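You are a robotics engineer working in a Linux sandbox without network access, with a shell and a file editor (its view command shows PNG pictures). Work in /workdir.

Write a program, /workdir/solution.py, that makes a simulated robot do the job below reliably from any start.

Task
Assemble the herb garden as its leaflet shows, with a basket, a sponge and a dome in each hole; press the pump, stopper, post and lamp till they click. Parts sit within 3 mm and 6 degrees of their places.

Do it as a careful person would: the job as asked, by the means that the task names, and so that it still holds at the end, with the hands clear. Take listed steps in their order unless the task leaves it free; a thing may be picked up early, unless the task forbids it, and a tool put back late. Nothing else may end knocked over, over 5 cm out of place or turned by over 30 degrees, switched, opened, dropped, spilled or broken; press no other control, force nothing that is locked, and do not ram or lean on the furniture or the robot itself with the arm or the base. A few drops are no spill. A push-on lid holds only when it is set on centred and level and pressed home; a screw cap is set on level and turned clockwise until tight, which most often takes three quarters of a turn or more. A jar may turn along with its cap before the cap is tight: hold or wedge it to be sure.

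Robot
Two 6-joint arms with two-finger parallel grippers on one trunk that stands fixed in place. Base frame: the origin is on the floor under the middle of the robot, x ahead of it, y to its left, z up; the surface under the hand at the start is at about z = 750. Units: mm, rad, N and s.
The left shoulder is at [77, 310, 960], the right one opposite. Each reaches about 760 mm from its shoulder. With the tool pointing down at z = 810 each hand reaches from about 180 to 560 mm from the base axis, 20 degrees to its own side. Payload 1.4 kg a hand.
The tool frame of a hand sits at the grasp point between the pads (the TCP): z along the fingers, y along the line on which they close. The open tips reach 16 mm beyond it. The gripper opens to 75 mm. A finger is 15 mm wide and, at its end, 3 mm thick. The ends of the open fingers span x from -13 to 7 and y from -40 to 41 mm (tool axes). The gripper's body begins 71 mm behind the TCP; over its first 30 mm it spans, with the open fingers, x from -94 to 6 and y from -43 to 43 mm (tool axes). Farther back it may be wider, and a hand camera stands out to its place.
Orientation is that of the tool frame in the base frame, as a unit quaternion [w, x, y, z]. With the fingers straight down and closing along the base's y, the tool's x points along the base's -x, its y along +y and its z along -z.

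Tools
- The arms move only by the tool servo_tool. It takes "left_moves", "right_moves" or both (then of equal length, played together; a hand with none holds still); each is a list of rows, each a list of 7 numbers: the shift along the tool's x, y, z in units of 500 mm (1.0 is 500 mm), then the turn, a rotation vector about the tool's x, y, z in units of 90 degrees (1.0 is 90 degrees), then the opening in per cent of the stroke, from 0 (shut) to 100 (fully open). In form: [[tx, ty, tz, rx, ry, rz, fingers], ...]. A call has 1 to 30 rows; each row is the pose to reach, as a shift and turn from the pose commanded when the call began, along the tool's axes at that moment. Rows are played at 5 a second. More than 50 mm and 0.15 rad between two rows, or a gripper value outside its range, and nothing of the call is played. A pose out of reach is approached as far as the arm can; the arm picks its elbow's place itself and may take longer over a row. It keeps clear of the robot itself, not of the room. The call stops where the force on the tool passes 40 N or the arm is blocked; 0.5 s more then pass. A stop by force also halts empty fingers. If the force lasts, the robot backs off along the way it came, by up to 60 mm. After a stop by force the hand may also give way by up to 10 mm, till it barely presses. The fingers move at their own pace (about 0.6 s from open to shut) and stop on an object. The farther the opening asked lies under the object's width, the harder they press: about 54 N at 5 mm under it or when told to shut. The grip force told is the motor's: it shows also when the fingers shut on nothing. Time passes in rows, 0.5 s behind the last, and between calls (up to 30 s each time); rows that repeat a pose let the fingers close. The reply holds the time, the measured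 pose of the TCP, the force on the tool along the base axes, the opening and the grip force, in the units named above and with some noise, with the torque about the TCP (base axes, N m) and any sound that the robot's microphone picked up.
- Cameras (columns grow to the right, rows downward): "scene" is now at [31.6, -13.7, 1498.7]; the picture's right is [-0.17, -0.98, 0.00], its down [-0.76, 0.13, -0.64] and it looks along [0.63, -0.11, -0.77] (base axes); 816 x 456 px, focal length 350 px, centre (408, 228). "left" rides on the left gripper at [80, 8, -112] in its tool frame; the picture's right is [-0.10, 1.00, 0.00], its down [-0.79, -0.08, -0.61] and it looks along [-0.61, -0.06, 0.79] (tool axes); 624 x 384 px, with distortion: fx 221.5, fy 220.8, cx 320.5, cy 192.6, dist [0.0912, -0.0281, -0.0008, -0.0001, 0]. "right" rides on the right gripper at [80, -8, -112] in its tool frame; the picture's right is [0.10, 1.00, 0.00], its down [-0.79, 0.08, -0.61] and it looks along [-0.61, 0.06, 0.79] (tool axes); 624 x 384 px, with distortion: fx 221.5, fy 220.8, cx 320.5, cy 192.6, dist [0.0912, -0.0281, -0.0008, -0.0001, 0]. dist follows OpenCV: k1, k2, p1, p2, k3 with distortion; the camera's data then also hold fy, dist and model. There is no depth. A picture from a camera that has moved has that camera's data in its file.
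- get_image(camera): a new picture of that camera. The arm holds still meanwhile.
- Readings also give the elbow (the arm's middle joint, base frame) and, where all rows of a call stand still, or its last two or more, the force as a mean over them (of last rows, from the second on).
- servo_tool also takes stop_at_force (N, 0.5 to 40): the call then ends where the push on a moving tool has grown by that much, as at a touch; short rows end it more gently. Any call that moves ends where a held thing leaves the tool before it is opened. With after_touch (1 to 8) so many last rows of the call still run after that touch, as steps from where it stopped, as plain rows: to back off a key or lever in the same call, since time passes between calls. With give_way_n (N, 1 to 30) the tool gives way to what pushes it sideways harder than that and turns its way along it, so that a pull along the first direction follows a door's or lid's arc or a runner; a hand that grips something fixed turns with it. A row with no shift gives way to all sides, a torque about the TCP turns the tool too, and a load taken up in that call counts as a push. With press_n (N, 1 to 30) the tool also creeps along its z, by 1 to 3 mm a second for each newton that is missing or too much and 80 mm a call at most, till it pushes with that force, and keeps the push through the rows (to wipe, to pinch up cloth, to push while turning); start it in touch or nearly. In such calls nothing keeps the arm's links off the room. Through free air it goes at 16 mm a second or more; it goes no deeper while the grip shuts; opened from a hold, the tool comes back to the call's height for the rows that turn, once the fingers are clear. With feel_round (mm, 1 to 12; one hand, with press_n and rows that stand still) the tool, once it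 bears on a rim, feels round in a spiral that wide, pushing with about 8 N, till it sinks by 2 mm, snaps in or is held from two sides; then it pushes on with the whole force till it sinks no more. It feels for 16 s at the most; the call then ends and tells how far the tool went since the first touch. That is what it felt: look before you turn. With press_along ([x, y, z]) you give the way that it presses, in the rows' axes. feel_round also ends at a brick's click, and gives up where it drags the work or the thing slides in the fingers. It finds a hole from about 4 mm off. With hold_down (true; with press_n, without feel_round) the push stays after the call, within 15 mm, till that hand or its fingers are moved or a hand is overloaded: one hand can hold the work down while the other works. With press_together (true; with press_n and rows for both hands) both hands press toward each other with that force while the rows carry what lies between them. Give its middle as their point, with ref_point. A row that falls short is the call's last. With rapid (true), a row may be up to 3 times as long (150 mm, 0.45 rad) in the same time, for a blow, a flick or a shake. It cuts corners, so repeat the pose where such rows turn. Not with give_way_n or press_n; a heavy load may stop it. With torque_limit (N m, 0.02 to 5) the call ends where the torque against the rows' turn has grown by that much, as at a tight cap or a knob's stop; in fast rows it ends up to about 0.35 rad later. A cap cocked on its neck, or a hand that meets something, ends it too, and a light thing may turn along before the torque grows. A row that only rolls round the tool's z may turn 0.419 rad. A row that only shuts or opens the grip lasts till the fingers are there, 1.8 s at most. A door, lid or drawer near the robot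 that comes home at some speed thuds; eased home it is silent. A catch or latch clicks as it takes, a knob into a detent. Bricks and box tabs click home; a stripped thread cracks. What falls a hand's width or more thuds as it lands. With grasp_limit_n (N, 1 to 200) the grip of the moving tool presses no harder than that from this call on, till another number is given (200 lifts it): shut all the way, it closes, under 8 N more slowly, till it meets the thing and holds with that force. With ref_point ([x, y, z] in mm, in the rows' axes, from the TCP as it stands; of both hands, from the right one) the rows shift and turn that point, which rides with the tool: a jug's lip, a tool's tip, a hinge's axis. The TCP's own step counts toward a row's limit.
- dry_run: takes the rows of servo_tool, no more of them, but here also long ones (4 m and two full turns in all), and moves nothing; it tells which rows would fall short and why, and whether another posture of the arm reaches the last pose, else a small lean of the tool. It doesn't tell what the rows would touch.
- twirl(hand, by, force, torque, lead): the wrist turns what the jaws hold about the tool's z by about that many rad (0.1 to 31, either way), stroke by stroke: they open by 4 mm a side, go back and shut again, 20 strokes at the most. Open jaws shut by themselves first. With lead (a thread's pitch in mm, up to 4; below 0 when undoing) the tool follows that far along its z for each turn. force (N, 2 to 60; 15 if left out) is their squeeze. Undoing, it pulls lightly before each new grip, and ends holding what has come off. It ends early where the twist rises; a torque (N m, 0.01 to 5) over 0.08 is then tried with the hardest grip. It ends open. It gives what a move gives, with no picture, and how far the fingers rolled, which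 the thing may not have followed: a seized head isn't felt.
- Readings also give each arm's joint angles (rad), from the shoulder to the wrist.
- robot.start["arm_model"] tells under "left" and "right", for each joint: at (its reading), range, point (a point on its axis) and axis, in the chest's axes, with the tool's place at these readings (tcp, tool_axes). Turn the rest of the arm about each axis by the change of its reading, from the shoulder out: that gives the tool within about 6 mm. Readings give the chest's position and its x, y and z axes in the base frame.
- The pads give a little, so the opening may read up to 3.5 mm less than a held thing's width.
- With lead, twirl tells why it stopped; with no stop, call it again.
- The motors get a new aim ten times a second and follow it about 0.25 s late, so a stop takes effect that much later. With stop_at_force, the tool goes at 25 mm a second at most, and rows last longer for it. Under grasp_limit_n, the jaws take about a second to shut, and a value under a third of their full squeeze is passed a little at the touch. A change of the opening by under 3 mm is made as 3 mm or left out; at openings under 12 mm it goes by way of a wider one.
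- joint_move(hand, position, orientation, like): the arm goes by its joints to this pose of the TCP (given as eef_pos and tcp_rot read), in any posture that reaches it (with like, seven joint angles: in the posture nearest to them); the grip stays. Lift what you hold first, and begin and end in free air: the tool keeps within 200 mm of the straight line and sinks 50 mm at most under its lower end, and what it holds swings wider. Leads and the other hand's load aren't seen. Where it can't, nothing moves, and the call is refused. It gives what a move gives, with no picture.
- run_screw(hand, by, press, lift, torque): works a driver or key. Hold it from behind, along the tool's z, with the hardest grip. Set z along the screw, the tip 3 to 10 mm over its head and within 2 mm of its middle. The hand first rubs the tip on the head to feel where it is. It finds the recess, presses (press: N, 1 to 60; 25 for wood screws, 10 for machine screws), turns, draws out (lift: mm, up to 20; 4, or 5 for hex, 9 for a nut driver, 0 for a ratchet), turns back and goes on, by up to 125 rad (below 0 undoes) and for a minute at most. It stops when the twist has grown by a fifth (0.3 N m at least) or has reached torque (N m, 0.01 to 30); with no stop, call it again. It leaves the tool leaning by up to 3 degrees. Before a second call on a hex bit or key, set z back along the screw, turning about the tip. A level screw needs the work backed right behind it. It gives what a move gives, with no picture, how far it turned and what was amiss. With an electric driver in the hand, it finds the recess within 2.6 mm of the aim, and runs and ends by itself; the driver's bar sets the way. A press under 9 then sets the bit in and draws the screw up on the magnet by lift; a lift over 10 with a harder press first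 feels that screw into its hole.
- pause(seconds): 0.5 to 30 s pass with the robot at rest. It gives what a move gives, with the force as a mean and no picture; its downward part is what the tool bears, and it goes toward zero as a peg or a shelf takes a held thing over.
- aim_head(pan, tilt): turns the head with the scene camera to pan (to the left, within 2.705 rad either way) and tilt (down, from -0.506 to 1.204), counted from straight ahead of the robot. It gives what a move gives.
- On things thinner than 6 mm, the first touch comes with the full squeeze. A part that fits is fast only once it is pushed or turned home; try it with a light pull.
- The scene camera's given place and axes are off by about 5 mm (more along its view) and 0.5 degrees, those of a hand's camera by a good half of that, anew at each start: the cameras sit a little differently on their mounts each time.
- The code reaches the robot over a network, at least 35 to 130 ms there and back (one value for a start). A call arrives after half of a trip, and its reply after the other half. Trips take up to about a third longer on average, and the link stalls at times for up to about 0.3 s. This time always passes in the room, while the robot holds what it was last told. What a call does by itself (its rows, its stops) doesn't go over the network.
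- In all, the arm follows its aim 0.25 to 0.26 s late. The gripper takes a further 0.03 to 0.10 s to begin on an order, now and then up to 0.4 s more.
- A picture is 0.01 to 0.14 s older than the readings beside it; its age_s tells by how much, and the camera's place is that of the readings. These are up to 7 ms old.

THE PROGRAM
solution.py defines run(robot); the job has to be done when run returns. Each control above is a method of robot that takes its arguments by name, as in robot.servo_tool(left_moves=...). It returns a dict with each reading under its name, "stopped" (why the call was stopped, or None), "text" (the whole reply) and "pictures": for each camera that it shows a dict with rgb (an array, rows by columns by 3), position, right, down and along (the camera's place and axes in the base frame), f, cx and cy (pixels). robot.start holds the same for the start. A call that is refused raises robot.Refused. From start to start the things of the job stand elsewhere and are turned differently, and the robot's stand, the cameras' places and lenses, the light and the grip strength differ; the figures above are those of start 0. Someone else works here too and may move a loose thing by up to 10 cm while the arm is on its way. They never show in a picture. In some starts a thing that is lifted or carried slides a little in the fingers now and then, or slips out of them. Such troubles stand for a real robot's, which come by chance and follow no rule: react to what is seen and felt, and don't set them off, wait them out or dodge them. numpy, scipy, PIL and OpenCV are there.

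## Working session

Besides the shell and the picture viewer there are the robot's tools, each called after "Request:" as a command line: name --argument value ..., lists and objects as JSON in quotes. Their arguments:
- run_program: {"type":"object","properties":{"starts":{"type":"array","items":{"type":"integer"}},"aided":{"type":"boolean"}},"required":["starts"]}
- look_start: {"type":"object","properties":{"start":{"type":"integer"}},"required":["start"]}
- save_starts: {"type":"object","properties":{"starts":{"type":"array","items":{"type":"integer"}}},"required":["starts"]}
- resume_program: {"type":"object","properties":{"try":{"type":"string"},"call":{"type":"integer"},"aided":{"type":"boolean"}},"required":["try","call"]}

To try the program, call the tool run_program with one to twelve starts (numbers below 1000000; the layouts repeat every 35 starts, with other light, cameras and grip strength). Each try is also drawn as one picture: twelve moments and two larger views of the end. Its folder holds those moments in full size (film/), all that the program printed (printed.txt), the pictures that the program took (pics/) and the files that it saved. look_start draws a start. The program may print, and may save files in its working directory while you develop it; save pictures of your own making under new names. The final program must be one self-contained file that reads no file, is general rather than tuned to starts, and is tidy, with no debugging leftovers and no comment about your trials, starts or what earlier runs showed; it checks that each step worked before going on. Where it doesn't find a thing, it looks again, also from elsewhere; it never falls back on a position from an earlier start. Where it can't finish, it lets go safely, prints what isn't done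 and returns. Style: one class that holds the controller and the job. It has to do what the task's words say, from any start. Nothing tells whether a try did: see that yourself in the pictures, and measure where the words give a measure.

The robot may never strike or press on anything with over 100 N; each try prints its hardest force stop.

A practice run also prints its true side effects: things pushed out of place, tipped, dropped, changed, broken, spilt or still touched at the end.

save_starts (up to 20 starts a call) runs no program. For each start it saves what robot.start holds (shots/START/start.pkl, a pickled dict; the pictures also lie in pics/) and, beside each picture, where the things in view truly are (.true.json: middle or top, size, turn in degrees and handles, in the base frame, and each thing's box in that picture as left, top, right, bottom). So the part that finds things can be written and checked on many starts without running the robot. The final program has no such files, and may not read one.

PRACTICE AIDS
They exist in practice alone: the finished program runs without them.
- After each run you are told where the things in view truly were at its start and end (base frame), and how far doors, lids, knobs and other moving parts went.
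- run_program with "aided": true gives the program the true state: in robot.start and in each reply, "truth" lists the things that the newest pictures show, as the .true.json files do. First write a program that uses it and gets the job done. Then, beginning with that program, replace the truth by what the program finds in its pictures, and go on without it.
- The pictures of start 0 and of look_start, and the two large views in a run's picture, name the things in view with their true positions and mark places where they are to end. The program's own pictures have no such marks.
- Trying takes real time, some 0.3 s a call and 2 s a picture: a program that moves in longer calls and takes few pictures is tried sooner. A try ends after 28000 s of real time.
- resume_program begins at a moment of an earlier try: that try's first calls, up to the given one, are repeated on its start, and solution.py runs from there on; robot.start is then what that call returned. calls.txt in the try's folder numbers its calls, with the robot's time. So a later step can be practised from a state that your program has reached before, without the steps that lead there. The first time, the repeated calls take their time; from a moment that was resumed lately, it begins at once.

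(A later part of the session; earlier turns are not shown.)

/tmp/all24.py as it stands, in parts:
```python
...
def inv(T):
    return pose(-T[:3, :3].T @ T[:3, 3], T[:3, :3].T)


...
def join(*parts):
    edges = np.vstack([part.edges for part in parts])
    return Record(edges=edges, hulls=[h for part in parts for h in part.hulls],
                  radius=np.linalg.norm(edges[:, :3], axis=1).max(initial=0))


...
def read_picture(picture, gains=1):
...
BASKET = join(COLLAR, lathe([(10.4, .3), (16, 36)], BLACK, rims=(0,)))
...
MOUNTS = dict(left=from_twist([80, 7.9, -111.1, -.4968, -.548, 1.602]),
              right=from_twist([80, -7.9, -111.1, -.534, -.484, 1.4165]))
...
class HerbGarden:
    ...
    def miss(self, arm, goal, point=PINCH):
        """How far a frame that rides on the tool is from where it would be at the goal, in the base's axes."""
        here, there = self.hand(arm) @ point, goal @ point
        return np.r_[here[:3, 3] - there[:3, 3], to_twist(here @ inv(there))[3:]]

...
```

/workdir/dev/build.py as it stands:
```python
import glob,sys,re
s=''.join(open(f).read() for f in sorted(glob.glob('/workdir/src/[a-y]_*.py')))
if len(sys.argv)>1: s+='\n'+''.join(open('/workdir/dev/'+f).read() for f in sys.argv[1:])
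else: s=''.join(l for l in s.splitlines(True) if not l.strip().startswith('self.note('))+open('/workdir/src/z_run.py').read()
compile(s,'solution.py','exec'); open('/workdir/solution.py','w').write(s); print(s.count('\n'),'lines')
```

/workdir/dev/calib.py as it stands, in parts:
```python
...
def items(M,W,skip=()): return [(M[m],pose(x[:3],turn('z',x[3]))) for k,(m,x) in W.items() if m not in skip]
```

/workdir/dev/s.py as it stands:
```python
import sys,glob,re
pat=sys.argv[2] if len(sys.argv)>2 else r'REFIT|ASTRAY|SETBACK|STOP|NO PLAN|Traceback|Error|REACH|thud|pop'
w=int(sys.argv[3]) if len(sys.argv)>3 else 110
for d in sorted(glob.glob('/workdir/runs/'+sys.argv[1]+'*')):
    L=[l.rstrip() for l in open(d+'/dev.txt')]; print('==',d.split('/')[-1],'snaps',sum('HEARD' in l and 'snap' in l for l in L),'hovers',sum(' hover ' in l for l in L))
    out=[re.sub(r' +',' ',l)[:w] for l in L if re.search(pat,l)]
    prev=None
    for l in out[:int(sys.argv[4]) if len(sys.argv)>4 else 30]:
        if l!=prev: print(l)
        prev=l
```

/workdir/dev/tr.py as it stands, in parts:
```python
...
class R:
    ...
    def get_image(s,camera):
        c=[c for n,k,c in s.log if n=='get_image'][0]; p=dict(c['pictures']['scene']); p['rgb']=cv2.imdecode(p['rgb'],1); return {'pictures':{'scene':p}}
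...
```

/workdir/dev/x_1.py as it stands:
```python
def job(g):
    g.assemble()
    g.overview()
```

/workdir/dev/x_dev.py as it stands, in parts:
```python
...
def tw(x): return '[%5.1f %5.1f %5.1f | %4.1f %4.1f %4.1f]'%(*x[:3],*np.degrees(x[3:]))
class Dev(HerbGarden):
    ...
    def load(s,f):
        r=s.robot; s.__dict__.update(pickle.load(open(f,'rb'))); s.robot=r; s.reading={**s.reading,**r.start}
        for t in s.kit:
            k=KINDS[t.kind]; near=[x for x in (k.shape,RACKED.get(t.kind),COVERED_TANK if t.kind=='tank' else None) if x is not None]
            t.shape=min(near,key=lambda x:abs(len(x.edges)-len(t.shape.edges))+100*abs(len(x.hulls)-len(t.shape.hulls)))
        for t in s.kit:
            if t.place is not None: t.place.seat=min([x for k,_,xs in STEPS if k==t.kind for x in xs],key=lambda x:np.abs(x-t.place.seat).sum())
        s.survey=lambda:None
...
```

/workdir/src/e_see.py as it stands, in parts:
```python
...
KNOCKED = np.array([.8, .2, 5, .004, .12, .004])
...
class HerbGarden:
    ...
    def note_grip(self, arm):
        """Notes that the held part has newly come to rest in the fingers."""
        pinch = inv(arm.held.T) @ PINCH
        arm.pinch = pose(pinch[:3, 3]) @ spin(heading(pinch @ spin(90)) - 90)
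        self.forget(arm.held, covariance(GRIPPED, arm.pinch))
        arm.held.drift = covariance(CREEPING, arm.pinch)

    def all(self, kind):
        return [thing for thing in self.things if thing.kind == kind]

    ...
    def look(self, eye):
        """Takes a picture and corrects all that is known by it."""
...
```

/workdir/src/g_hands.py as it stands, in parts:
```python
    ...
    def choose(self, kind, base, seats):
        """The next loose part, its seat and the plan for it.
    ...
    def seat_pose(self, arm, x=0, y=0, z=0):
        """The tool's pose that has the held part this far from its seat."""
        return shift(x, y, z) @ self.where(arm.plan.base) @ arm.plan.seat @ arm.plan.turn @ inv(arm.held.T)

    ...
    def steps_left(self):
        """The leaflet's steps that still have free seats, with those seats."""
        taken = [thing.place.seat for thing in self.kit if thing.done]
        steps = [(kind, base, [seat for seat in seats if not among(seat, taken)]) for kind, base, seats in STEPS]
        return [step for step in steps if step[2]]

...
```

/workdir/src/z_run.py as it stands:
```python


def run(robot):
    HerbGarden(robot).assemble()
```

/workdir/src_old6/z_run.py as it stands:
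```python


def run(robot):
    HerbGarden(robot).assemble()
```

View /workdir/dev/m.png

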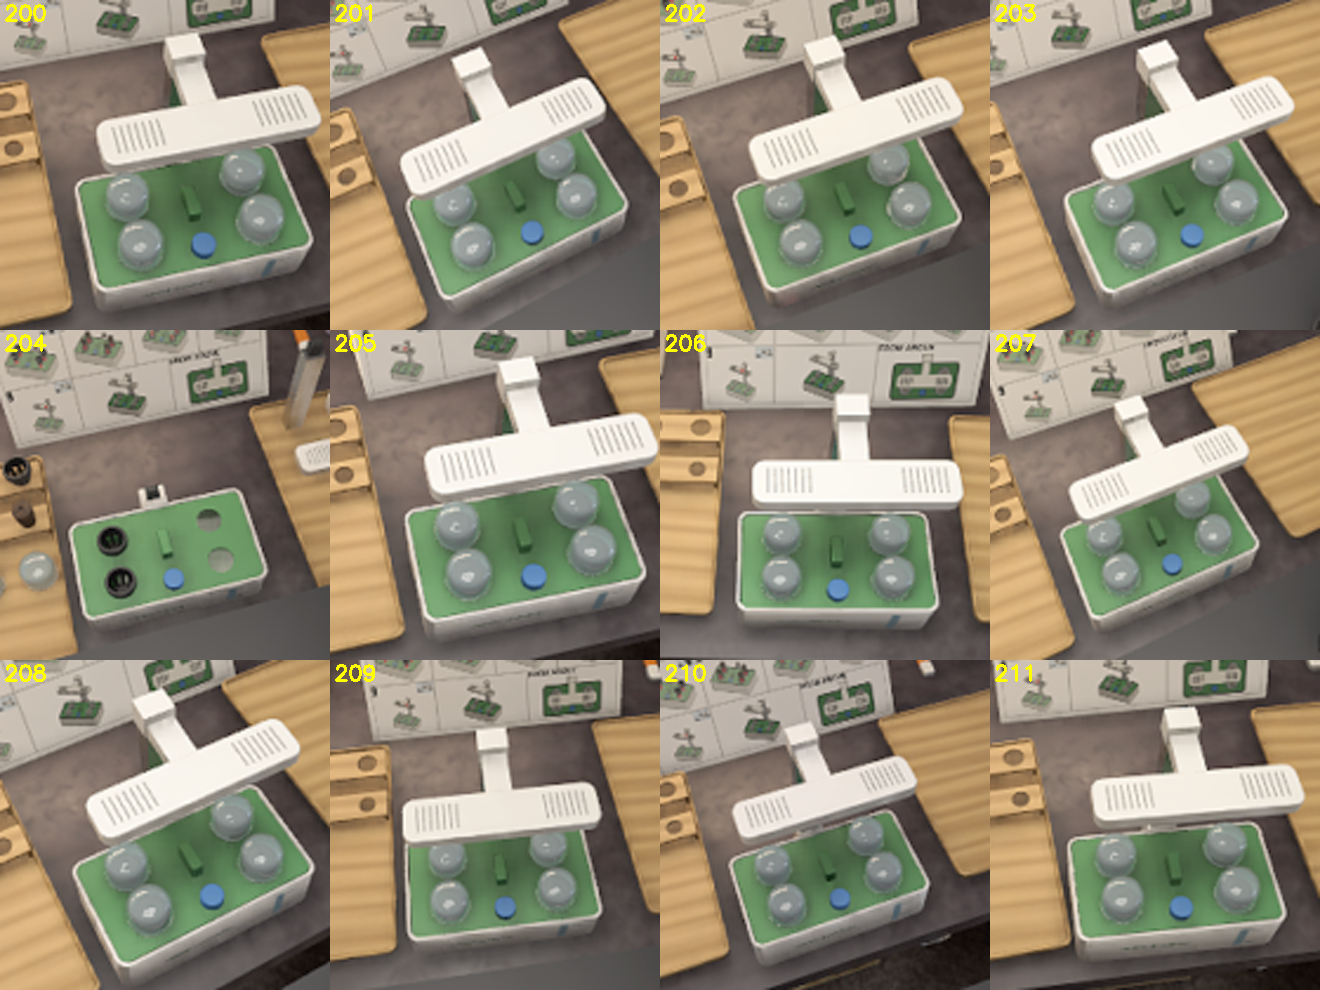

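```bash
cd /workdir; cp solution.py dev/final_v1.py; cp -r src src_v1
cd dev; python3 build.py x_dev.py x_1.py
```

```text
1707 lines
```

Request:
run_program --starts '[204,208]' --aided true

```text
start 204: the program ran to its end; ended at 880 s after 433 calls; force stops 0; side effects: none; picture: runs/026_start204/film.png
truly, at the start (base frame, mm): garden tank middle [390.0, -78.0, 798.0], turned -104.0 degrees; planting deck middle [248.0, -395.0, 787.0], turned -90.0 degrees; net basket middle [450.0, 321.0, 798.0], turned -90.0 degrees; seed sponge middle [378.0, 321.0, 802.0], turned -90.0 degrees; sprouting dome middle [302.0, 324.0, 792.0], turned -90.0 degrees; net basket middle [450.0, 250.0, 798.0], turned -90.0 degrees; seed sponge middle [378.0, 250.0, 802.0], turned -90.0 degrees; sprouting dome middle [302.0, 251.0, 792.0], turned -90.0 degrees; net basket middle [450.0, 179.0, 798.0], turned -90.0 degrees; seed sponge middle [378.0, 179.0, 802.0], turned -90.0 degrees; sprouting dome middle [302.0, 179.0, 792.0], turned -90.0 degrees; net basket middle [450.0, 108.0, 798.0], turned -90.0 degrees; seed sponge middle [378.0, 108.0, 802.0], turned -90.0 degrees; sprouting dome middle [302.0, 106.0, 792.0], turned -90.0 degrees; water pump middle [220.0, 145.0, 795.0], turned -90.0 degrees; filler stopper middle [220.0, 255.0, 784.0], turned -90.0 degrees
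truly, at the end (base frame, mm): garden tank middle [285.0, -66.0, 798.0], turned -91.0 degrees; planting deck middle [270.0, -67.0, 831.0], turned -91.0 degrees; net basket middle [299.0, -1.0, 811.0], turned -90.0 degrees; seed sponge middle [299.0, -1.0, 818.0], turned -152.0 degrees; sprouting dome middle [298.0, -1.0, 841.0], turned 164.0 degrees; net basket middle [241.0, -1.0, 811.0], turned -148.0 degrees; seed sponge middle [242.0, 0.0, 818.0], turned -151.0 degrees; sprouting dome middle [242.0, 0.0, 841.0], turned -91.0 degrees; net basket middle [298.0, -133.0, 811.0], turned -135.0 degrees; seed sponge middle [240.0, -133.0, 818.0], turned -136.0 degrees; sprouting dome middle [299.0, -134.0, 841.0], turned -65.0 degrees; net basket middle [240.0, -133.0, 811.0], turned -118.0 degrees; seed sponge middle [297.0, -133.0, 818.0], turned -119.0 degrees; sprouting dome middle [241.0, -133.0, 841.0], turned -120.0 degrees; filler stopper middle [228.0, -66.0, 825.0], turned -30.0 degrees; lamp post middle [353.0, -67.0, 916.0], turned -91.0 degrees

start 208: the program ran to its end; ended at 879 s after 423 calls; force stops 0; side effects: none; picture: runs/026_start208/film.png
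truly, at the start (base frame, mm): garden tank middle [489.0, -246.0, 798.0], turned -95.0 degrees; planting deck middle [348.0, -545.0, 787.0], turned -90.0 degrees; net basket middle [550.0, 171.0, 798.0], turned -90.0 degrees; seed sponge middle [478.0, 171.0, 802.0], turned -90.0 degrees; sprouting dome middle [402.0, 173.0, 792.0], turned -90.0 degrees; net basket middle [550.0, 100.0, 798.0], turned -90.0 degrees; seed sponge middle [478.0, 100.0, 802.0], turned -90.0 degrees; sprouting dome middle [402.0, 101.0, 792.0], turned -90.0 degrees; net basket middle [550.0, 29.0, 798.0], turned -90.0 degrees; seed sponge middle [478.0, 29.0, 802.0], turned -90.0 degrees; sprouting dome middle [402.0, 29.0, 792.0], turned -90.0 degrees; net basket middle [550.0, -42.0, 798.0], turned -90.0 degrees; seed sponge middle [478.0, -42.0, 802.0], turned -90.0 degrees; sprouting dome middle [402.0, -44.0, 792.0], turned -90.0 degrees; water pump middle [320.0, -5.0, 795.0], turned -90.0 degrees; filler stopper middle [320.0, 105.0, 784.0], turned -90.0 degrees
truly, at the end (base frame, mm): garden tank middle [342.0, -218.0, 798.0], turned -91.0 degrees; planting deck middle [327.0, -218.0, 831.0], turned -91.0 degrees; net basket middle [301.0, -150.0, 811.0], turned -145.0 degrees; seed sponge middle [358.0, -152.0, 818.0], turned -135.0 degrees; sprouting dome middle [301.0, -151.0, 841.0], turned -73.0 degrees; net basket middle [358.0, -152.0, 811.0], turned -133.0 degrees; seed sponge middle [301.0, -150.0, 818.0], turned -121.0 degrees; sprouting dome middle [359.0, -153.0, 841.0], turned -104.0 degrees; net basket middle [298.0, -284.0, 811.0], turned -45.0 degrees; seed sponge middle [298.0, -283.0, 818.0], turned 179.0 degrees; sprouting dome middle [297.0, -284.0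, 841.0], turned -31.0 degrees; net basket middle [355.0, -284.0, 811.0], turned 155.0 degrees; seed sponge middle [354.0, -284.0, 818.0], turned -122.0 degrees; sprouting dome middle [356.0, -285.0, 841.0], turned -163.0 degrees; filler stopper middle [285.0, -217.0, 825.0], turned -31.0 degrees; lamp post middle [410.0, -219.0, 916.0], turned -91.0 degrees
```

```bash
cd /workdir; cp dev/final_v1.py solution.py; cmp solution.py runs/025_start204/solution.py && echo same; cd runs; awk '$2>235 && $2<520 {printf "%s:%s:%s ", $1,$2,substr($4,1,1)}' 025_start204/calls.txt; echo; ls 025_start204/pics/*.png | xargs -n1 basename | tr '\n' ' '; echo; cat 025_start204/pics/$(ls 025_start204/pics | grep json | sed -n 60p); cd ../dev; python3 s.py 026 'SETBACK|STOP|REACH|ASTRAY' 120 8
```

```text
same
102:238.1:s 103:238.1:g 104:240.1:s 105:242.5:s 106:244.3:s 107:244.3:g 108:251.0:s 109:251.1:g 110:254.8:s 111:254.9:g 112:256.9:s 113:258.3:s 114:259.5:s 115:260.6:s 116:262.2:s 117:262.3:g 118:267.5:s 119:267.6:g 120:269.8:s 121:270.7:s 122:273.1:s 123:274.7:s 124:274.8:g 125:281.1:s 126:281.2:g 127:284.9:s 128:284.9:g 129:286.6:s 130:288.0:s 131:289.2:s 132:290.4:s 133:291.9:s 134:292.0:g 135:297.5:s 136:297.5:g 137:299.8:s 138:302.2:s 139:303.7:s 140:303.8:g 141:310.8:s 142:310.9:g 143:314.7:s 144:317.6:s 145:317.7:g 146:319.4:s 147:321.4:s 148:323.1:s 149:324.7:s 150:324.7:g 151:328.3:s 152:328.3:g 153:332.0:s 154:335.0:s 155:337.9:s 156:340.9:s 157:343.9:s 158:344.0:g 159:347.4:s 160:350.4:s 161:350.4:g 162:352.1:s 163:353.4:s 164:355.4:s 165:355.5:g 166:359.1:s 167:362.1:s 168:365.1:s 169:368.0:s 170:368.1:g 171:369.8:s 172:371.2:s 173:373.2:s 174:373.2:g 175:376.9:s 176:376.9:g 177:378.9:s 178:380.3:s 179:382.2:s 180:382.3:g 181:386.1:s 182:386.1:g 183:387.8:s 184:389.2:s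 185:391.2:s 186:391.2:g 187:394.9:s 188:398.0:s 189:401.0:s 190:401.0:g 191:404.6:s 192:407.5:s 193:407.6:g 194:409.3:s 195:410.7:s 196:412.6:s 197:412.7:g 198:416.3:s 199:419.2:s 200:422.2:s 201:422.3:g 202:423.9:s 203:425.5:s 204:427.4:s 205:427.5:g 206:434.1:s 207:434.1:g 208:437.6:s 209:438.9:s 210:440.3:s 211:441.5:s 212:443.1:s 213:444.2:s 214:445.4:s 215:449.9:s 216:450.0:g 217:451.9:s 218:453.1:s 219:455.1:s 220:455.2:g 221:457.4:s 222:457.5:g 223:461.9:s 224:464.3:s 225:464.3:g 226:467.4:s 227:471.2:s 228:471.3:g 229:473.8:s 230:473.9:g 231:476.7:s 232:476.7:g 233:479.0:s 234:479.0:g 235:483.1:s 236:489.2:s 237:489.3:g 238:492.1:s 239:492.2:g 240:494.6:s 241:494.6:g 242:498.3:s 243:498.4:g 244:501.7:s 245:501.7:g 246:504.9:s 247:505.0:g 248:509.2:s 249:516.3:s 250:517.1:s 251:517.2:g 
000_left.png 000_right.png 000_scene.png 004_scene.png 007_right.png 011_left.png 013_left.png 019_right.png 030_right.png 033_right.png 038_right.png 041_right.png 043_right.png 050_right.png 052_right.png 065_right.png 070_right.png 074_right.png 077_right.png 080_right.png 083_right.png 088_right.png 092_left.png 097_left.png 099_left.png 105_left.png 111_left.png 113_left.png 125_left.png 127_left.png 131_left.png 134_left.png 136_left.png 142_left.png 145_left.png 150_left.png 152_left.png 155_left.png 161_left.png 163_left.png 168_left.png 170_left.png 173_left.png 180_left.png 182_left.png 189_left.png 192_left.png 196_left.png 202_left.png 206_left.png 208_left.png 213_left.png 215_left.png 219_left.png 224_left.png 227_left.png 231_left.png 236_left.png 240_left.png 242_left.png 252_left.png 256_left.png 258_left.png 261_right.png 265_left.png 267_left.png 269_left.png 271_left.png 274_right.png 276_right.png 278_right.png 281_right.png 283_right.png 285_right.png 289_left.png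 291_left.png 295_right.png 297_right.png 299_right.png 301_right.png 303_right.png 305_right.png 310_left.png 313_left.png 316_right.png 319_left.png 321_left.png 323_left.png 325_left.png 329_right.png 331_right.png 333_right.png 335_right.png 337_right.png 339_right.png 343_left.png 346_left.png 349_right.png 351_right.png 353_right.png 355_right.png 357_right.png 359_right.png 364_left.png 367_left.png 370_right.png 373_left.png 375_left.png 377_left.png 379_left.png 382_right.png 384_right.png 387_right.png 389_right.png 391_right.png 393_right.png 397_left.png 399_left.png 403_right.png 405_right.png 407_right.png 409_right.png 411_right.png 413_right.png 418_left.png 420_left.png 423_right.png 426_left.png 429_left.png 431_left.png 433_left.png 436_right.png 438_right.png 440_right.png 442_right.png 444_right.png 446_right.png 451_left.png 453_left.png 456_right.png 458_right.png 460_right.png 462_right.png 464_right.png 466_right.png 
{"position": [335.0, 223.8, 916.6], "right": [0.4062, 0.9127, 0.0458], "down": [0.3834, -0.2158, 0.898], "along": [0.8294, -0.3472, -0.4375], "f": 221.5, "cx": 320.5, "cy": 192.6, "fy": 220.8, "dist": [0.0912, -0.0281, -0.0008, -0.0001, 0], "model": "radial", "age_s": 0.045}== 026_start204 snaps 4 hovers 23
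295 STOP stopped in row 4 (left hand): the held thing left the tool; the commanded pose is now the measured one
295 SETBACK the dome slipped out of the fingers
318 ASTRAY
355 SETBACK the post is not where it was
== 026_start208 snaps 4 hovers 24
```

```bash
cd /workdir/dev; grep -n "PLAN" ../runs/026_start204/dev.txt | cut -c1-130 | head -9; cat p.sh; cat x_r.py; cat resume.json
```

```text
36: 23 PLAN pump right at [225.8 146.8 774. ] to [274.1 -63.8 756. ] yaw 91 -> 89 tilt 12 12 aside 0 0.1s
60: 54 PLAN deck right at [ 253.8 -391.3  774. ] to [274.7 -63.3 818. ] yaw 0 -> -1 tilt 0 0 aside 0 0.0s
74: 73 PLAN stopper left at [223.2 256.4 774. ] to [232.  -63.8 815.5] yaw -60 -> -0 tilt 6 6 aside 0 0.6s
100:110 PLAN basket left at [451.8 324.9 774. ] to [303.1   0.8 787.4] yaw 0 -> -0 tilt 0 0 aside 0 0.3s
113:126 PLAN basket left at [452.3 254.2 774. ] to [244.8   1.2 787.4] yaw -1 -> -60 tilt 0 0 aside 0 0.2s
126:143 PLAN basket left at [452.3 183.1 774. ] to [ 302.1 -130.4  787.3] yaw -17 -> -60 tilt 24 24 aside 0 0.4s
139:159 PLAN basket left at [452.6 112.4 774. ] to [ 243.9 -130.1  787.2] yaw -31 -> -60 tilt 18 18 aside 0 0.5s
152:177 PLAN sponge left at [379.4 324.7 774. ] to [302.6   2.  789.7] yaw 14 -> -45 tilt 6 6 aside 0 0.0s
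167:196 PLAN sponge left at [379.4 253.5 774. ] to [244.2   2.5 789.7] yaw -0 -> -60 tilt 6 6 aside 0 0.0s
#!/bin/bash
awk -v a=$2 -v b=$3 '{n=$1+0; if(n>0)c=n} c>=a&&c<=b' /workdir/runs/$1*/dev.txt | grep -vE "${4:-zzzz}" | sed 's/  */ /g' | cut -c1-${5:-140} | head -70
import glob
def job(g):
    import json
    cfg=json.load(open('/workdir/dev/resume.json'))
    best=None
    for f in cfg:
        d=os.path.dirname(f); n=int(os.path.basename(f).split('_')[1])
        log=pickle.load(open(d+'/log.pkl','rb'))[1]
        base=0
        c=[c for _,_,c in log[:n] if 'right_eef_pos' in c][-1]
        e=np.abs(np.r_[c['right_eef_pos'],c['left_eef_pos']]-np.r_[g.robot.start['right_eef_pos'],g.robot.start['left_eef_pos']]).max() if 'right_eef_pos' in g.robot.start else 0
        if best is None or e<best[0]: best=(e,f)
    say('resume',best); g.load(best[1]); g.assemble(); g.overview()
["/workdir/runs/019_start126/state_318_post.pkl"]
```

```bash
cd /workdir/dev; cat > pm.py <<'EOF'
import sys,glob,cv2,numpy as np
d='/workdir/runs/'+sys.argv[1]+'/pics/'; tiles=[]
for n in sys.argv[2].split(','):
    f=glob.glob(d+'%03d_*.png'%int(n))[0]; im=cv2.imread(f); 
    im=im[30:330,130:510] if 'scene' not in f else cv2.resize(im,(380,300))
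    im=cv2.resize(im,None,fx=1.15,fy=1.15,interpolation=cv2.INTER_CUBIC); im=(255*(im/255.)**.6).astype(np.uint8)
    cv2.putText(im,n,(4,20),0,.7,(0,255,255),2); tiles.append(im)
while len(tiles)%3: tiles.append(np.zeros_like(tiles[0]))
cv2.imwrite('m.png',np.vstack([np.hstack(tiles[i:i+3]) for i in range(0,len(tiles),3)]))
EOF
python3 pm.py 025_start204 161,163,168,170,173,180,182,189,192
```

```text
(no output)
```

View /workdir/dev/m.png

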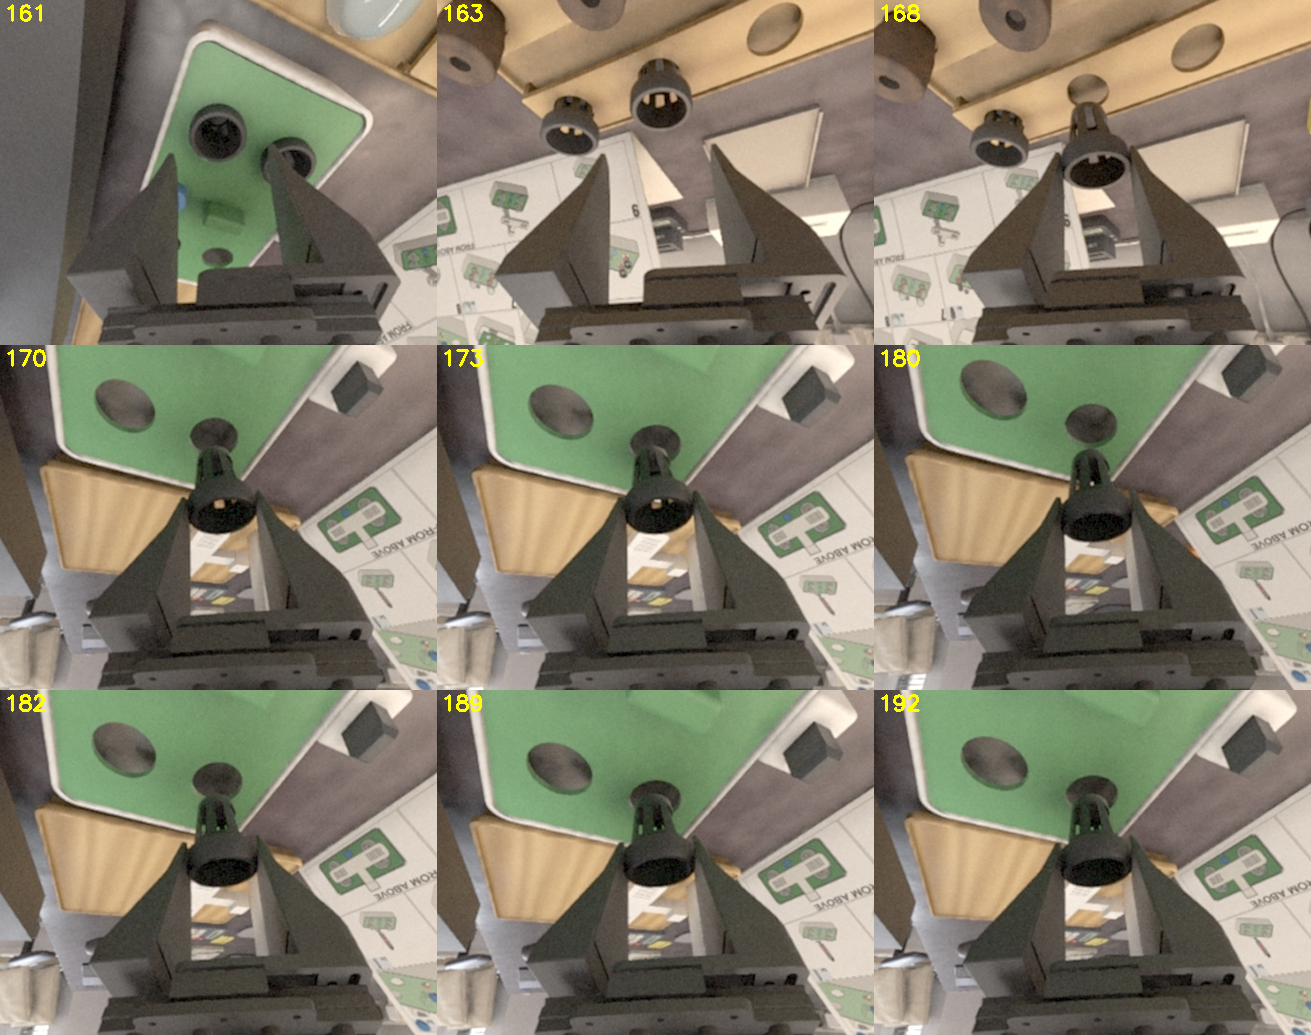

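```bash
cd /workdir/dev; ./p.sh 026_start204 143 176 zzzz 190; python3 - <<'EOF'
import json,glob
for r,ns in (('025_start204',(163,168,170,173,180,182,189,192)),):
    for n in ns:
        j=json.load(open(glob.glob(f'/workdir/runs/{r}/pics/{n:03d}_*.json')[0])); print(r,n,j['position'],j['along'],j['right'])
for f in sorted(glob.glob('/workdir/runs/026_start204/pics/1[67]*_left.json')):
    j=json.load(open(f)); print(f[-14:],j['position'],j['along'],j['right'])
EOF
```

```text
143 look l [ 0.6 0.4 -0.8 | 0.1 -0.0 0.0] ta98 de77 st95 ba79 ba84
143 seated basket 0.72 -> 0.72 [-0. 0. -0.] [0. 0. 0.] aside 0.3
 true seat-part ERR [-0.4 -0.4 -0.2]
143 PLAN basket left at [452.3 183.1 774. ] to [ 302.1 -130.4 787.3] yaw -17 -> -60 tilt 24 24 aside 0 0.4s
145 look l [ -1.4 -0.7 0.7 | -0.4 -0.2 -0.4] tr11 po36
145 confirm basket 0.52
146 down l [ -0.7 2.3 -0.7 | 0.4 0.2 0.1] F [-1.3 0.8 2.2] op 60.0 
149 look l [ 0.3 -0.2 -0.5 | -0.1 0.0 -0.0] held [ 0.0 0.1 0.4 | 0.2 -0.5 -0.1] 0.57 w[ 0.7 -0.6 -0.8] tr13 po39 ba56
151 look l [ 0.9 3.2 -2.9 | 0.8 0.1 -0.1] held [ -0.2 -0.0 -0.4 | 0.0 -0.3 -0.0] 0.33 w[ 0.4 4.7 -4.1] ta68 de63 po38 ba32
153 look l [ 0.7 0.3 -0.1 | 0.0 -0.1 0.1] held [ 0.0 0.0 -0.2 | -0.0 -0.1 0.0] 0.36 w[1. 0.5 0. ] ta68 de63 po33 ba36
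153 hover l [ 0.6 -0.6 1.8 | -0.4 -0.3 0.2] F [ 1.5 -1.5 0.6] op 38.4 ERR [-0.2 1.8 0.5]
154 in 26 l [ 0.6 -0.0 27.1 | -0.3 -0.3 0.2] F [ 0.8 -0.4 2.1] op 38.4 ERR [-0.3 1.4 -0.1]
155 in 2 l [ -0.2 -0.6 2.3 | -0.3 -0.2 0.0] F [-0.1 -0.4 2.1] op 38.4 ERR [-1. 0.8 0. ]
159 look l [ -0.3 0.4 -0.6 | 0.1 0.0 -0.0] ta70 de48 po40 ba57
159 seated basket 0.57 -> 0.57 [ 0. -0. 0.] [0. 0. 0.] aside 0.6
 true seat-part ERR [-0.4 0.8 -0.2]
159 PLAN basket left at [452.6 112.4 774. ] to [ 243.9 -130.1 787.2] yaw -31 -> -60 tilt 18 18 aside 0 0.5s
161 look l [ -0.3 -1.5 3.0 | -0.3 -0.1 -0.0] tr13 ta71 po41
161 confirm basket 0.53
163 down l [ -0.8 1.8 -3.1 | 0.2 0.2 -0.1] F [-2.7 -0.3 1.5] op 60.4 
166 look l [ 0.1 0.2 -0.4 | -0.1 -0.1 0.1] held [ 0.4 -0.0 0.4 | -0.0 0.4 0.0] 0.64 w[-0.1 0.5 -0.8] tr24 ta70 po41 ba63
168 look l [ 0.9 2.6 -3.7 | 0.7 -0.0 -0.0] held [ 0.0 -0.0 -0.1 | 0.1 -0.0 -0.0] 0.26 w[ 0.8 4.2 -4.9] ta64 de61 st96 ba25 ba72
171 look l [ -0.8 -0.2 -0.3 | 0.1 -0.1 -0.0] held [ -0.0 0.0 -0.0 | 0.0 0.0 0.0] 0.22 w[-0.7 0.1 -0.5] ta62 de60 st94 ba22 ba69
171 hover l [ -1.5 -0.2 -1.4 | 0.1 -0.1 -0.3] F [-0.7 -0.8 -0.7] op 38.4 ERR [ 0.7 -0.5 -0.7]
172 in 26 l [ 0.0 -2.6 27.4 | -0.5 -0.2 -0.1] F [ 0. -1.3 2. ] op 38.4 ERR [ 0.2 0.3 -0.9]
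173 in 2 l [ -0.7 -0.2 2.1 | -0.0 0.1 -0.0] F [-2.1 1.1 1.7] op 38.4 ERR [ 0.7 -0.5 -1.2]
025_start204 163 [336.1, 223.9, 936.7] [0.8157, -0.3513, -0.4595] [0.4067, 0.9133, 0.0238]
025_start204 168 [334.6, 229.9, 934.4] [0.8107, -0.3366, -0.479] [0.3994, 0.9162, 0.032]
025_start204 170 [246.5, -18.7, 969.7] [0.3522, -0.8072, -0.4737] [0.9219, 0.3865, 0.0269]
025_start204 173 [244.9, -23.0, 956.3] [0.3575, -0.8108, -0.4635] [0.9201, 0.3907, 0.0262]
025_start204 180 [248.1, -25.8, 960.9] [0.3611, -0.8273, -0.4303] [0.9215, 0.3871, 0.0291]
025_start204 182 [244.6, -21.3, 960.3] [0.3635, -0.8186, -0.4448] [0.92, 0.3906, 0.0331]
025_start204 189 [243.8, -20.2, 947.4] [0.3622, -0.8177, -0.4475] [0.92, 0.3905, 0.0313]
025_start204 192 [244.0, -21.7, 947.4] [0.3669, -0.8205, -0.4383] [0.9192, 0.3924, 0.0348]
/160_left.json [368.5, 265.0, 972.6] [0.6, -0.1051, -0.7931] [0.1492, 0.9887, -0.018]
/162_left.json [210.2, 75.6, 1008.0] [0.2271, -0.5707, -0.7891] [0.9197, 0.3921, -0.0188]
/165_left.json [211.0, 75.8, 993.1] [0.2143, -0.5834, -0.7835] [0.924, 0.3811, -0.031]
/171_left.json [208.4, 76.1, 991.8] [0.2176, -0.5804, -0.7847] [0.921, 0.3882, -0.0318]
/173_left.json [335.5, 224.4, 938.5] [0.8182, -0.3529, -0.4539] [0.408, 0.9127, 0.0258]
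/178_left.json [334.3, 229.3, 933.2] [0.8083, -0.3428, -0.4789] [0.4035, 0.9146, 0.0265]
```

```bash
cd /workdir/runs; python3 - <<'EOF'
import glob,os
g=[l.split()[0] for l in open('025_start204/calls.txt') if 'get_image' in l]
p=[os.path.basename(f)[:3] for f in sorted(glob.glob('025_start204/pics/*.png')) if not os.path.basename(f).startswith('000')]
print([(a,b) for a,b in zip(g,p) if 160<int(b)<260])
EOF
cd ../dev; python3 - <<'EOF'
import glob,re,collections
c=collections.Counter(); 
for f in sorted(glob.glob('/workdir/runs/02[0-6]_start*/dev.txt')):
    kind=None;n=0;tilt=0
    L=open(f).read().splitlines()+['999 PLAN end x tilt 0']
    for l in L:
        w=l.split()
        if len(w)>2 and w[1]=='PLAN':
            if kind and n: 
                c[kind,'all']+=1
                if n>1: c[kind,'retry']+=1; print(f[14:26],kind,'tilt',tilt,'lowerings',n,at) if kind in('basket','sponge') else None
            kind=w[2];n=0;tilt=w[w.index('tilt')+1];at=w[0]
        elif len(w)>2 and w[1]=='in' and w[2]=={'basket':'26','sponge':'36'}.get(kind): n+=1
print(c)
EOF
```

```text
[('134', '161'), ('136', '163'), ('140', '168'), ('142', '170'), ('145', '173'), ('150', '180'), ('152', '182'), ('158', '189'), ('161', '192'), ('165', '196'), ('170', '202'), ('174', '206'), ('176', '208'), ('180', '213'), ('182', '215'), ('186', '219'), ('190', '224'), ('193', '227'), ('197', '231'), ('201', '236'), ('205', '240'), ('207', '242'), ('216', '252'), ('220', '256'), ('222', '258')]
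023_start149 sponge tilt 18 lowerings 14 223
024_start149 basket tilt 30 lowerings 2 98Traceback (most recent call last):
  File "<stdin>", line 12, in <module>
ValueError: 'tilt' is not in list
```

```bash
cd /workdir/dev; cat > retry.py <<'EOF'
import glob,re,collections,sys
c=collections.Counter(); 
for f in sorted(glob.glob('/workdir/runs/%s_start*/dev.txt'%sys.argv[1])):
    kind=None;n=0;tilt=0
    for l in open(f).read().splitlines()+['999 PLAN end x tilt 0']:
        w=l.split()
        if len(w)>2 and w[1]=='PLAN' and 'tilt' in w:
            if kind and n: 
                c[kind,'all']+=1
                if n>1: c[kind,'retry']+=1; print(f[14:26],kind,'tilt',tilt,'lowerings',n,at) if kind in('basket','sponge') else None
            kind=w[2];n=0;tilt=w[w.index('tilt')+1];at=w[0]
        elif len(w)>2 and w[1]=='in' and w[2]=={'basket':'26','sponge':'36'}.get(kind): n+=1
print(c)
EOF
python3 retry.py '02[0-6]'
cat > ../solution.py <<'EOF'
def run(robot):
    s = robot.start
    print({k: s.get(k) for k in ('left_eef_pos', 'left_tcp_rot', 'left_force', 'left_opening', 'stopped', 'heard')})
    for t in s.get('truth') or []:
        if 'basket' in t['name'] or 'deck' in t['name']:
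            print({k: v for k, v in t.items() if k != 'box'})
    r = robot.get_image(camera='left')
    for t in r.get('truth') or []:
        if 'basket' in t['name'] or 'deck' in t['name']:
            print({k: v for k, v in t.items() if k != 'box'})
EOF
```

```text
023_start149 sponge tilt 18 lowerings 14 223
024_start149 basket tilt 30 lowerings 2 98
Counter({('basket', 'all'): 194, ('sponge', 'all'): 190, ('sponge', 'retry'): 1, ('basket', 'retry'): 1})
```

Request:
resume_program --try "025_start204" --call 146 --aided true

```text
start 204: the program ran to its end; ended at 319 s after 1 calls; force stops 0; side effects: hg basket is still touched; picture: runs/027_start204/film.png
truly, at the start (base frame, mm): garden tank middle [390.0, -78.0, 798.0], turned -104.0 degrees; planting deck middle [248.0, -395.0, 787.0], turned -90.0 degrees; net basket middle [450.0, 321.0, 798.0], turned -90.0 degrees; seed sponge middle [378.0, 321.0, 802.0], turned -90.0 degrees; sprouting dome middle [302.0, 324.0, 792.0], turned -90.0 degrees; net basket middle [450.0, 250.0, 798.0], turned -90.0 degrees; seed sponge middle [378.0, 250.0, 802.0], turned -90.0 degrees; sprouting dome middle [302.0, 251.0, 792.0], turned -90.0 degrees; net basket middle [450.0, 179.0, 798.0], turned -90.0 degrees; seed sponge middle [378.0, 179.0, 802.0], turned -90.0 degrees; sprouting dome middle [302.0, 179.0, 792.0], turned -90.0 degrees; net basket middle [450.0, 108.0, 798.0], turned -90.0 degrees; seed sponge middle [378.0, 108.0, 802.0], turned -90.0 degrees; sprouting dome middle [302.0, 106.0, 792.0], turned -90.0 degrees; water pump middle [220.0, 145.0, 795.0], turned -90.0 degrees; filler stopper middle [220.0, 255.0, 784.0], turned -90.0 degrees
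truly, at the end (base frame, mm): garden tank middle [286.0, -66.0, 798.0], turned -91.0 degrees; planting deck middle [270.0, -66.0, 831.0], turned -91.0 degrees; net basket middle [300.0, -1.0, 811.0], turned -91.0 degrees; net basket middle [242.0, 1.0, 811.0], turned -149.0 degrees; net basket middle [298.0, -137.0, 843.0], turned -133.0 degrees; sprouting dome middle [302.0, 179.0, 792.0], turned -90.0 degrees; sprouting dome middle [302.0, 106.0, 792.0], turned -90.0 degrees; filler stopper middle [228.0, -66.0, 825.0], turned -30.0 degrees; lamp post middle [448.0, -315.0, 865.0], turned -90.0 degrees; grow lamp head middle [408.0, -395.0, 788.0], turned -90.0 degrees; lamp tray middle [330.0, -395.0, 765.0], turned -90.0 degrees; herb garden leaflet middle [622.0, -97.0, 883.0], turned -90.0 degrees; pod tray middle [330.0, 215.0, 771.0], turned -90.0 degrees; calculator zero key middle [416.0, -644.0, 766.0], slid to -0.0 (shut 0.0, open 2.0); calculator point key middle [416.0, -668.0, 766.0], slid to -0.0 (shut 0.0, open 2.0); calculator equals key middle [416.0, -692.0, 766.0], slid to -0.0 (shut 0.0, open 2.0)
truly, parts that move: calculator zero key slides from 0 (shut) to 2 (open) mm: -0 at the start, -0 to -0 on the way, -0 at the end; calculator point key slides from 0 (shut) to 2 (open) mm: -0 at the start, -0 to -0 on the way, -0 at the end; calculator equals key slides from 0 (shut) to 2 (open) mm: -0 at the start, -0 to -0 on the way, -0 at the end
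{'left_eef_pos': [294.3, -134.1, 876.7], 'left_tcp_rot': [0.184, 0.501, 0.838, -0.119], 'left_force': [1.6, -3.9, 6.1], 'left_opening': 39.5, 'stopped': None, 'heard': None}
{'name': 'planting deck', 'centre': [270.0, -66.0, 831.0], 'size': [230.0, 125.0, 27.0], 'yaw': -91.0, 'tilt': 0, 'foot_top_z': [818.0, 845.0]}
{'name': 'net basket', 'centre': [300.0, -1.0, 811.0], 'size': [40.0, 40.0, 48.0], 'yaw': -91.0, 'tilt': 0, 'foot_top_z': [787.0, 835.0]}
{'name': 'net basket', 'centre': [242.0, 1.0, 811.0], 'size': [40.0, 40.0, 48.0], 'yaw': -149.0, 'tilt': 0, 'foot_top_z': [787.0, 835.0]}
{'name': 'net basket', 'centre': [298.0, -137.0, 843.0], 'size': [40.0, 40.0, 48.0], 'yaw': -133.0, 'tilt': 6, 'foot_top_z': [817.0, 869.0]}
{'name': 'net basket', 'centre': [450.0, 108.0, 798.0], 'size': [40.0, 40.0, 48.0], 'yaw': -90.0, 'tilt': 0, 'foot_top_z': [774.0, 822.0]}
{'name': 'planting deck', 'centre': [270.0, -66.0, 831.0], 'size': [230.0, 125.0, 27.0], 'yaw': -91.0, 'tilt': 0, 'foot_top_z': [818.0, 845.0]}
{'name': 'net basket', 'centre': [300.0, -1.0, 811.0], 'size': [40.0, 40.0, 48.0], 'yaw': -91.0, 'tilt': 0, 'foot_top_z': [787.0, 835.0]}
{'name': 'net basket', 'centre': [242.0, 1.0, 811.0], 'size': [40.0, 40.0, 48.0], 'yaw': -149.0, 'tilt': 0, 'foot_top_z': [787.0, 835.0]}
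{'name': 'net basket', 'centre': [298.0, -137.0, 843.0], 'size': [40.0, 40.0, 48.0], 'yaw': -133.0, 'tilt': 6, 'foot_top_z': [817.0, 869.0]}
{'name': 'net basket', 'centre': [450.0, 108.0, 798.0], 'size': [40.0, 40.0, 48.0], 'yaw': -90.0, 'tilt': 0, 'foot_top_z': [774.0, 822.0]}
```

Request:
resume_program --try "025_start204" --call 147 --aided true

```text
start 204: the program ran to its end; ended at 322 s after 1 calls; force stops 0; side effects: hg basket is still touched; picture: runs/028_start204/film.png
truly, at the start (base frame, mm): garden tank middle [390.0, -78.0, 798.0], turned -104.0 degrees; planting deck middle [248.0, -395.0, 787.0], turned -90.0 degrees; net basket middle [450.0, 321.0, 798.0], turned -90.0 degrees; seed sponge middle [378.0, 321.0, 802.0], turned -90.0 degrees; sprouting dome middle [302.0, 324.0, 792.0], turned -90.0 degrees; net basket middle [450.0, 250.0, 798.0], turned -90.0 degrees; seed sponge middle [378.0, 250.0, 802.0], turned -90.0 degrees; sprouting dome middle [302.0, 251.0, 792.0], turned -90.0 degrees; net basket middle [450.0, 179.0, 798.0], turned -90.0 degrees; seed sponge middle [378.0, 179.0, 802.0], turned -90.0 degrees; sprouting dome middle [302.0, 179.0, 792.0], turned -90.0 degrees; net basket middle [450.0, 108.0, 798.0], turned -90.0 degrees; seed sponge middle [378.0, 108.0, 802.0], turned -90.0 degrees; sprouting dome middle [302.0, 106.0, 792.0], turned -90.0 degrees; water pump middle [220.0, 145.0, 795.0], turned -90.0 degrees; filler stopper middle [220.0, 255.0, 784.0], turned -90.0 degrees
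truly, at the end (base frame, mm): garden tank middle [286.0, -66.0, 798.0], turned -91.0 degrees; planting deck middle [270.0, -67.0, 831.0], turned -91.0 degrees; net basket middle [300.0, -2.0, 811.0], turned -91.0 degrees; net basket middle [242.0, 0.0, 811.0], turned -149.0 degrees; net basket middle [299.0, -138.0, 843.0], turned -139.0 degrees; sprouting dome middle [302.0, 179.0, 792.0], turned -90.0 degrees; sprouting dome middle [302.0, 106.0, 792.0], turned -90.0 degrees; filler stopper middle [228.0, -66.0, 825.0], turned -30.0 degrees; lamp post middle [448.0, -315.0, 865.0], turned -90.0 degrees; grow lamp head middle [408.0, -395.0, 788.0], turned -90.0 degrees; lamp tray middle [330.0, -395.0, 765.0], turned -90.0 degrees; herb garden leaflet middle [622.0, -97.0, 883.0], turned -90.0 degrees; pod tray middle [330.0, 215.0, 771.0], turned -90.0 degrees; calculator zero key middle [416.0, -644.0, 766.0], slid to -0.0 (shut 0.0, open 2.0); calculator point key middle [416.0, -668.0, 766.0], slid to -0.0 (shut 0.0, open 2.0); calculator equals key middle [416.0, -692.0, 766.0], slid to -0.0 (shut 0.0, open 2.0)
truly, parts that move: calculator zero key slides from 0 (shut) to 2 (open) mm: -0 at the start, -0 to -0 on the way, -0 at the end; calculator point key slides from 0 (shut) to 2 (open) mm: -0 at the start, -0 to -0 on the way, -0 at the end; calculator equals key slides from 0 (shut) to 2 (open) mm: -0 at the start, -0 to -0 on the way, -0 at the end
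{'left_eef_pos': [295.5, -137.7, 868.9], 'left_tcp_rot': [0.193, 0.502, 0.834, -0.125], 'left_force': [-0.3, 0.7, 9.9], 'left_opening': 38.8, 'stopped': None, 'heard': None}
{'name': 'planting deck', 'centre': [270.0, -67.0, 831.0], 'size': [230.0, 125.0, 27.0], 'yaw': -91.0, 'tilt': 0, 'foot_top_z': [818.0, 845.0]}
{'name': 'net basket', 'centre': [300.0, -2.0, 811.0], 'size': [40.0, 40.0, 48.0], 'yaw': -91.0, 'tilt': 0, 'foot_top_z': [787.0, 835.0]}
{'name': 'net basket', 'centre': [242.0, 0.0, 811.0], 'size': [40.0, 40.0, 48.0], 'yaw': -149.0, 'tilt': 0, 'foot_top_z': [787.0, 835.0]}
{'name': 'net basket', 'centre': [299.0, -138.0, 843.0], 'size': [40.0, 40.0, 48.0], 'yaw': -139.0, 'tilt': 4, 'foot_top_z': [818.0, 869.0]}
{'name': 'planting deck', 'centre': [270.0, -67.0, 831.0], 'size': [230.0, 125.0, 27.0], 'yaw': -91.0, 'tilt': 0, 'foot_top_z': [818.0, 845.0]}
{'name': 'net basket', 'centre': [300.0, -2.0, 811.0], 'size': [40.0, 40.0, 48.0], 'yaw': -91.0, 'tilt': 0, 'foot_top_z': [787.0, 835.0]}
{'name': 'net basket', 'centre': [242.0, 0.0, 811.0], 'size': [40.0, 40.0, 48.0], 'yaw': -149.0, 'tilt': 0, 'foot_top_z': [787.0, 835.0]}
{'name': 'net basket', 'centre': [299.0, -138.0, 843.0], 'size': [40.0, 40.0, 48.0], 'yaw': -139.0, 'tilt': 4, 'foot_top_z': [818.0, 869.0]}
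```

```bash
cd /workdir/dev; cp final_v1.py ../solution.py; cat > replay.py <<'EOF'
import sys,glob,json,os,pickle
src=''.join(open(f).read() for f in sorted(glob.glob('/workdir/src/[a-y]_*.py')))+open('/workdir/dev/x_dev.py').read()
os.makedirs('/tmp/rp',exist_ok=True); os.chdir('/tmp/rp'); exec(src,globals())
say=lambda *a: print(*a)
class Fake:
    Refused=Exception
    def __init__(s,start): s.start=start; s.log=[]; s.looks=[]; s.truth=None
    def get_image(s,camera): return dict(pictures={camera:s.pic})
def load(run,n):
    f=glob.glob('/workdir/runs/%s/pics/%03d_*.png'%(run,n))[0]; p=json.load(open(f[:-3]+'json')); p['rgb']=cv2.imread(f)[:,:,::-1].copy(); return p
def show(g,run,n,arm,opening):
    p=g.robot.pic=load(run,n); T=read_picture(p).told@inv(MOUNTS[arm.name]); x,y,z,w=Rotation.from_matrix(T[:3,:3]).as_quat()
    g.reading={**g.reading,arm.name+'_eef_pos':T[:3,3],arm.name+'_tcp_rot':[w,x,y,z],arm.name+'_opening':opening}; g.base=n
    return g.look(arm)
def state(f):
    start=pickle.load(open(os.path.dirname(f)+'/log.pkl','rb'))[0]
    g=Dev(Fake(start)); g.robot.start={}; g.load(f); return g
if __name__=='__main__':
    g=state('/workdir/runs/026_start204/state_143_basket.pkl'); arm=g.left; R='025_start204'
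    show(g,R,161,arm,53)
    thing,plan=g.choose('basket',g.all('deck')[0],g.steps_left()[0][2])
    show(g,R,163,arm,60)
    plan.origin,thing.T=thing.T,inv(plan.grasp); thing.holder,arm.held,arm.plan=arm,thing,plan; g.note_grip(arm); thing.shape=BASKET
    for n in (168,170,173,180,182,189,192,196,202):
        if n in(180,196): arm.slip=KNOCKED
        show(g,R,n,arm,38.4); print('    miss',tw(g.miss(arm,g.seat_pose(arm,z=45),thing.T)),'tank',g.tank.T[:2,3])
EOF
python3 replay.py 2>&1 | cut -c1-200; python3 - <<'EOF'
import json,glob
for f in sorted(glob.glob('/workdir/runs/026_start204/pics/1[78]*_left.json')):
    j=json.load(open(f)); print(f[-14:],j['position'],j['along'])
EOF
```

```text
161  look l  [ -0.0  -0.1   0.6 |  0.1  0.1  0.0]  ta96 de76 st93 ba83 ba80
161 PLAN basket left at [452.3 183.1 774. ] to [ 302.  -130.5  787.3] yaw -17 -> -60 tilt 24 24 aside 0 0.4s
163  look l  [ -0.9  -0.4   0.6 | -0.4 -0.2 -0.3]  tr11 po43
168 REFIT basket 0.22 -> 0.43 [  1.4   0.2   2.8 | -0.1 -0.7  0.2]
168  look l  [ -0.2  -0.9  -0.8 | -0.1  0.1 -0.1] held [ -0.0   0.1   0.1 |  0.1 -0.2 -0.0] 0.38 w[-0.2 -1.2 -1. ] tr10 ba37
    miss [148.6 317.2 -20.6 | -0.1  0.2 43.7] tank [274.  -63.5]
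170  look l  [  1.1   3.6  -2.5 |  0.7  0.2 -0.1] held [ -0.1  -0.0  -0.6 |  0.0 -0.2 -0.0] 0.29 w[ 0.5  5.  -3.5] ta70 de64 po40 ba28
    miss [  0.5   5.7  12.0 |  0.2  0.2  0.1] tank [273.9 -63.5]
173  look l  [ -0.0   0.0   0.1 |  0.1  0.0 -0.0] held [  0.1   0.0  -0.1 |  0.0 -0.1 -0.0] 0.30 w[-0.   0.2 -0. ] ta67 de81 po31 ba30
    miss [ -0.1   0.5   0.0 | -0.4 -0.1  0.3] tank [274.  -63.6]
180 REFIT basket 0.18 -> 0.41 [  1.1  -0.1   5.7 | -0.0  0.9 -0.0]
180  look l  [ -0.9  -0.3  -0.9 |  0.0  0.0 -0.0] held [  0.1   0.0  -0.1 |  0.1 -0.0 -0.0] 0.34 w[-1.  -0.2 -0.9] ta67 de63 po34 ba34
    miss [  3.6  -6.9  14.1 | -1.6 -0.6  0.0] tank [274.  -63.5]
182  look l  [  0.2  -0.2   0.1 | -0.0 -0.1  0.0] held [  0.0  -0.0  -0.1 |  0.1  0.0 -0.0] 0.33 w[ 0.3 -0.2  0.4] ta69 de63 po31 ba32
    miss [  0.4  -0.6  11.9 | -0.7 -0.4  0.3] tank [274.  -63.5]
189  look l  [  0.3   0.5   0.4 |  0.0 -0.0  0.0] held [  0.0   0.0  -0.1 |  0.1  0.1 -0.0] 0.31 w[0.3 0.7 0.4] ta67 de65 po24 ba30
    miss [ -0.3   1.5  -0.9 | -0.5 -0.2  0.3] tank [274.  -63.6]
192  look l  [ -0.2   0.1   0.0 |  0.0 -0.0 -0.0] held [  0.0   0.0  -0.1 |  0.0  0.1 -0.0] 0.34 w[-0.2  0.2  0. ] ta66 de65 po24 ba34
    miss [  0.7  -0.6   0.4 | -0.9 -0.6  0.4] tank [274.  -63.5]
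196  look l  [ -0.6  -0.8  -0.8 |  0.0  0.0 -0.0] held [  0.1  -0.1   0.0 |  0.1  0.0 -0.0] 0.35 w[-0.8 -0.7 -0.9] ta69 de65 po18 ba35
    miss [  0.8  -0.4  12.8 | -0.6 -0.6 -0.0] tank [274.  -63.5]
202  look l  [  0.4   0.1   0.5 | -0.0 -0.1  0.1] held [  0.0   0.0  -0.2 |  0.0  0.1 -0.0] 0.29 w[0.5 0.3 0.7] ta65 de64 po39 ba29
    miss [  2.6   0.5   0.9 | -0.6 -0.7  0.4] tank [274.  -63.6]
/171_left.json [208.4, 76.1, 991.8] [0.2176, -0.5804, -0.7847]
/173_left.json [335.5, 224.4, 938.5] [0.8182, -0.3529, -0.4539]
/178_left.json [334.3, 229.3, 933.2] [0.8083, -0.3428, -0.4789]
/180_left.json [246.6, -18.3, 967.5] [0.3573, -0.8001, -0.4819]
/182_left.json [244.4, -23.6, 959.3] [0.3615, -0.8105, -0.461]
/189_left.json [244.1, -22.9, 953.3] [0.359, -0.8078, -0.4675]
```

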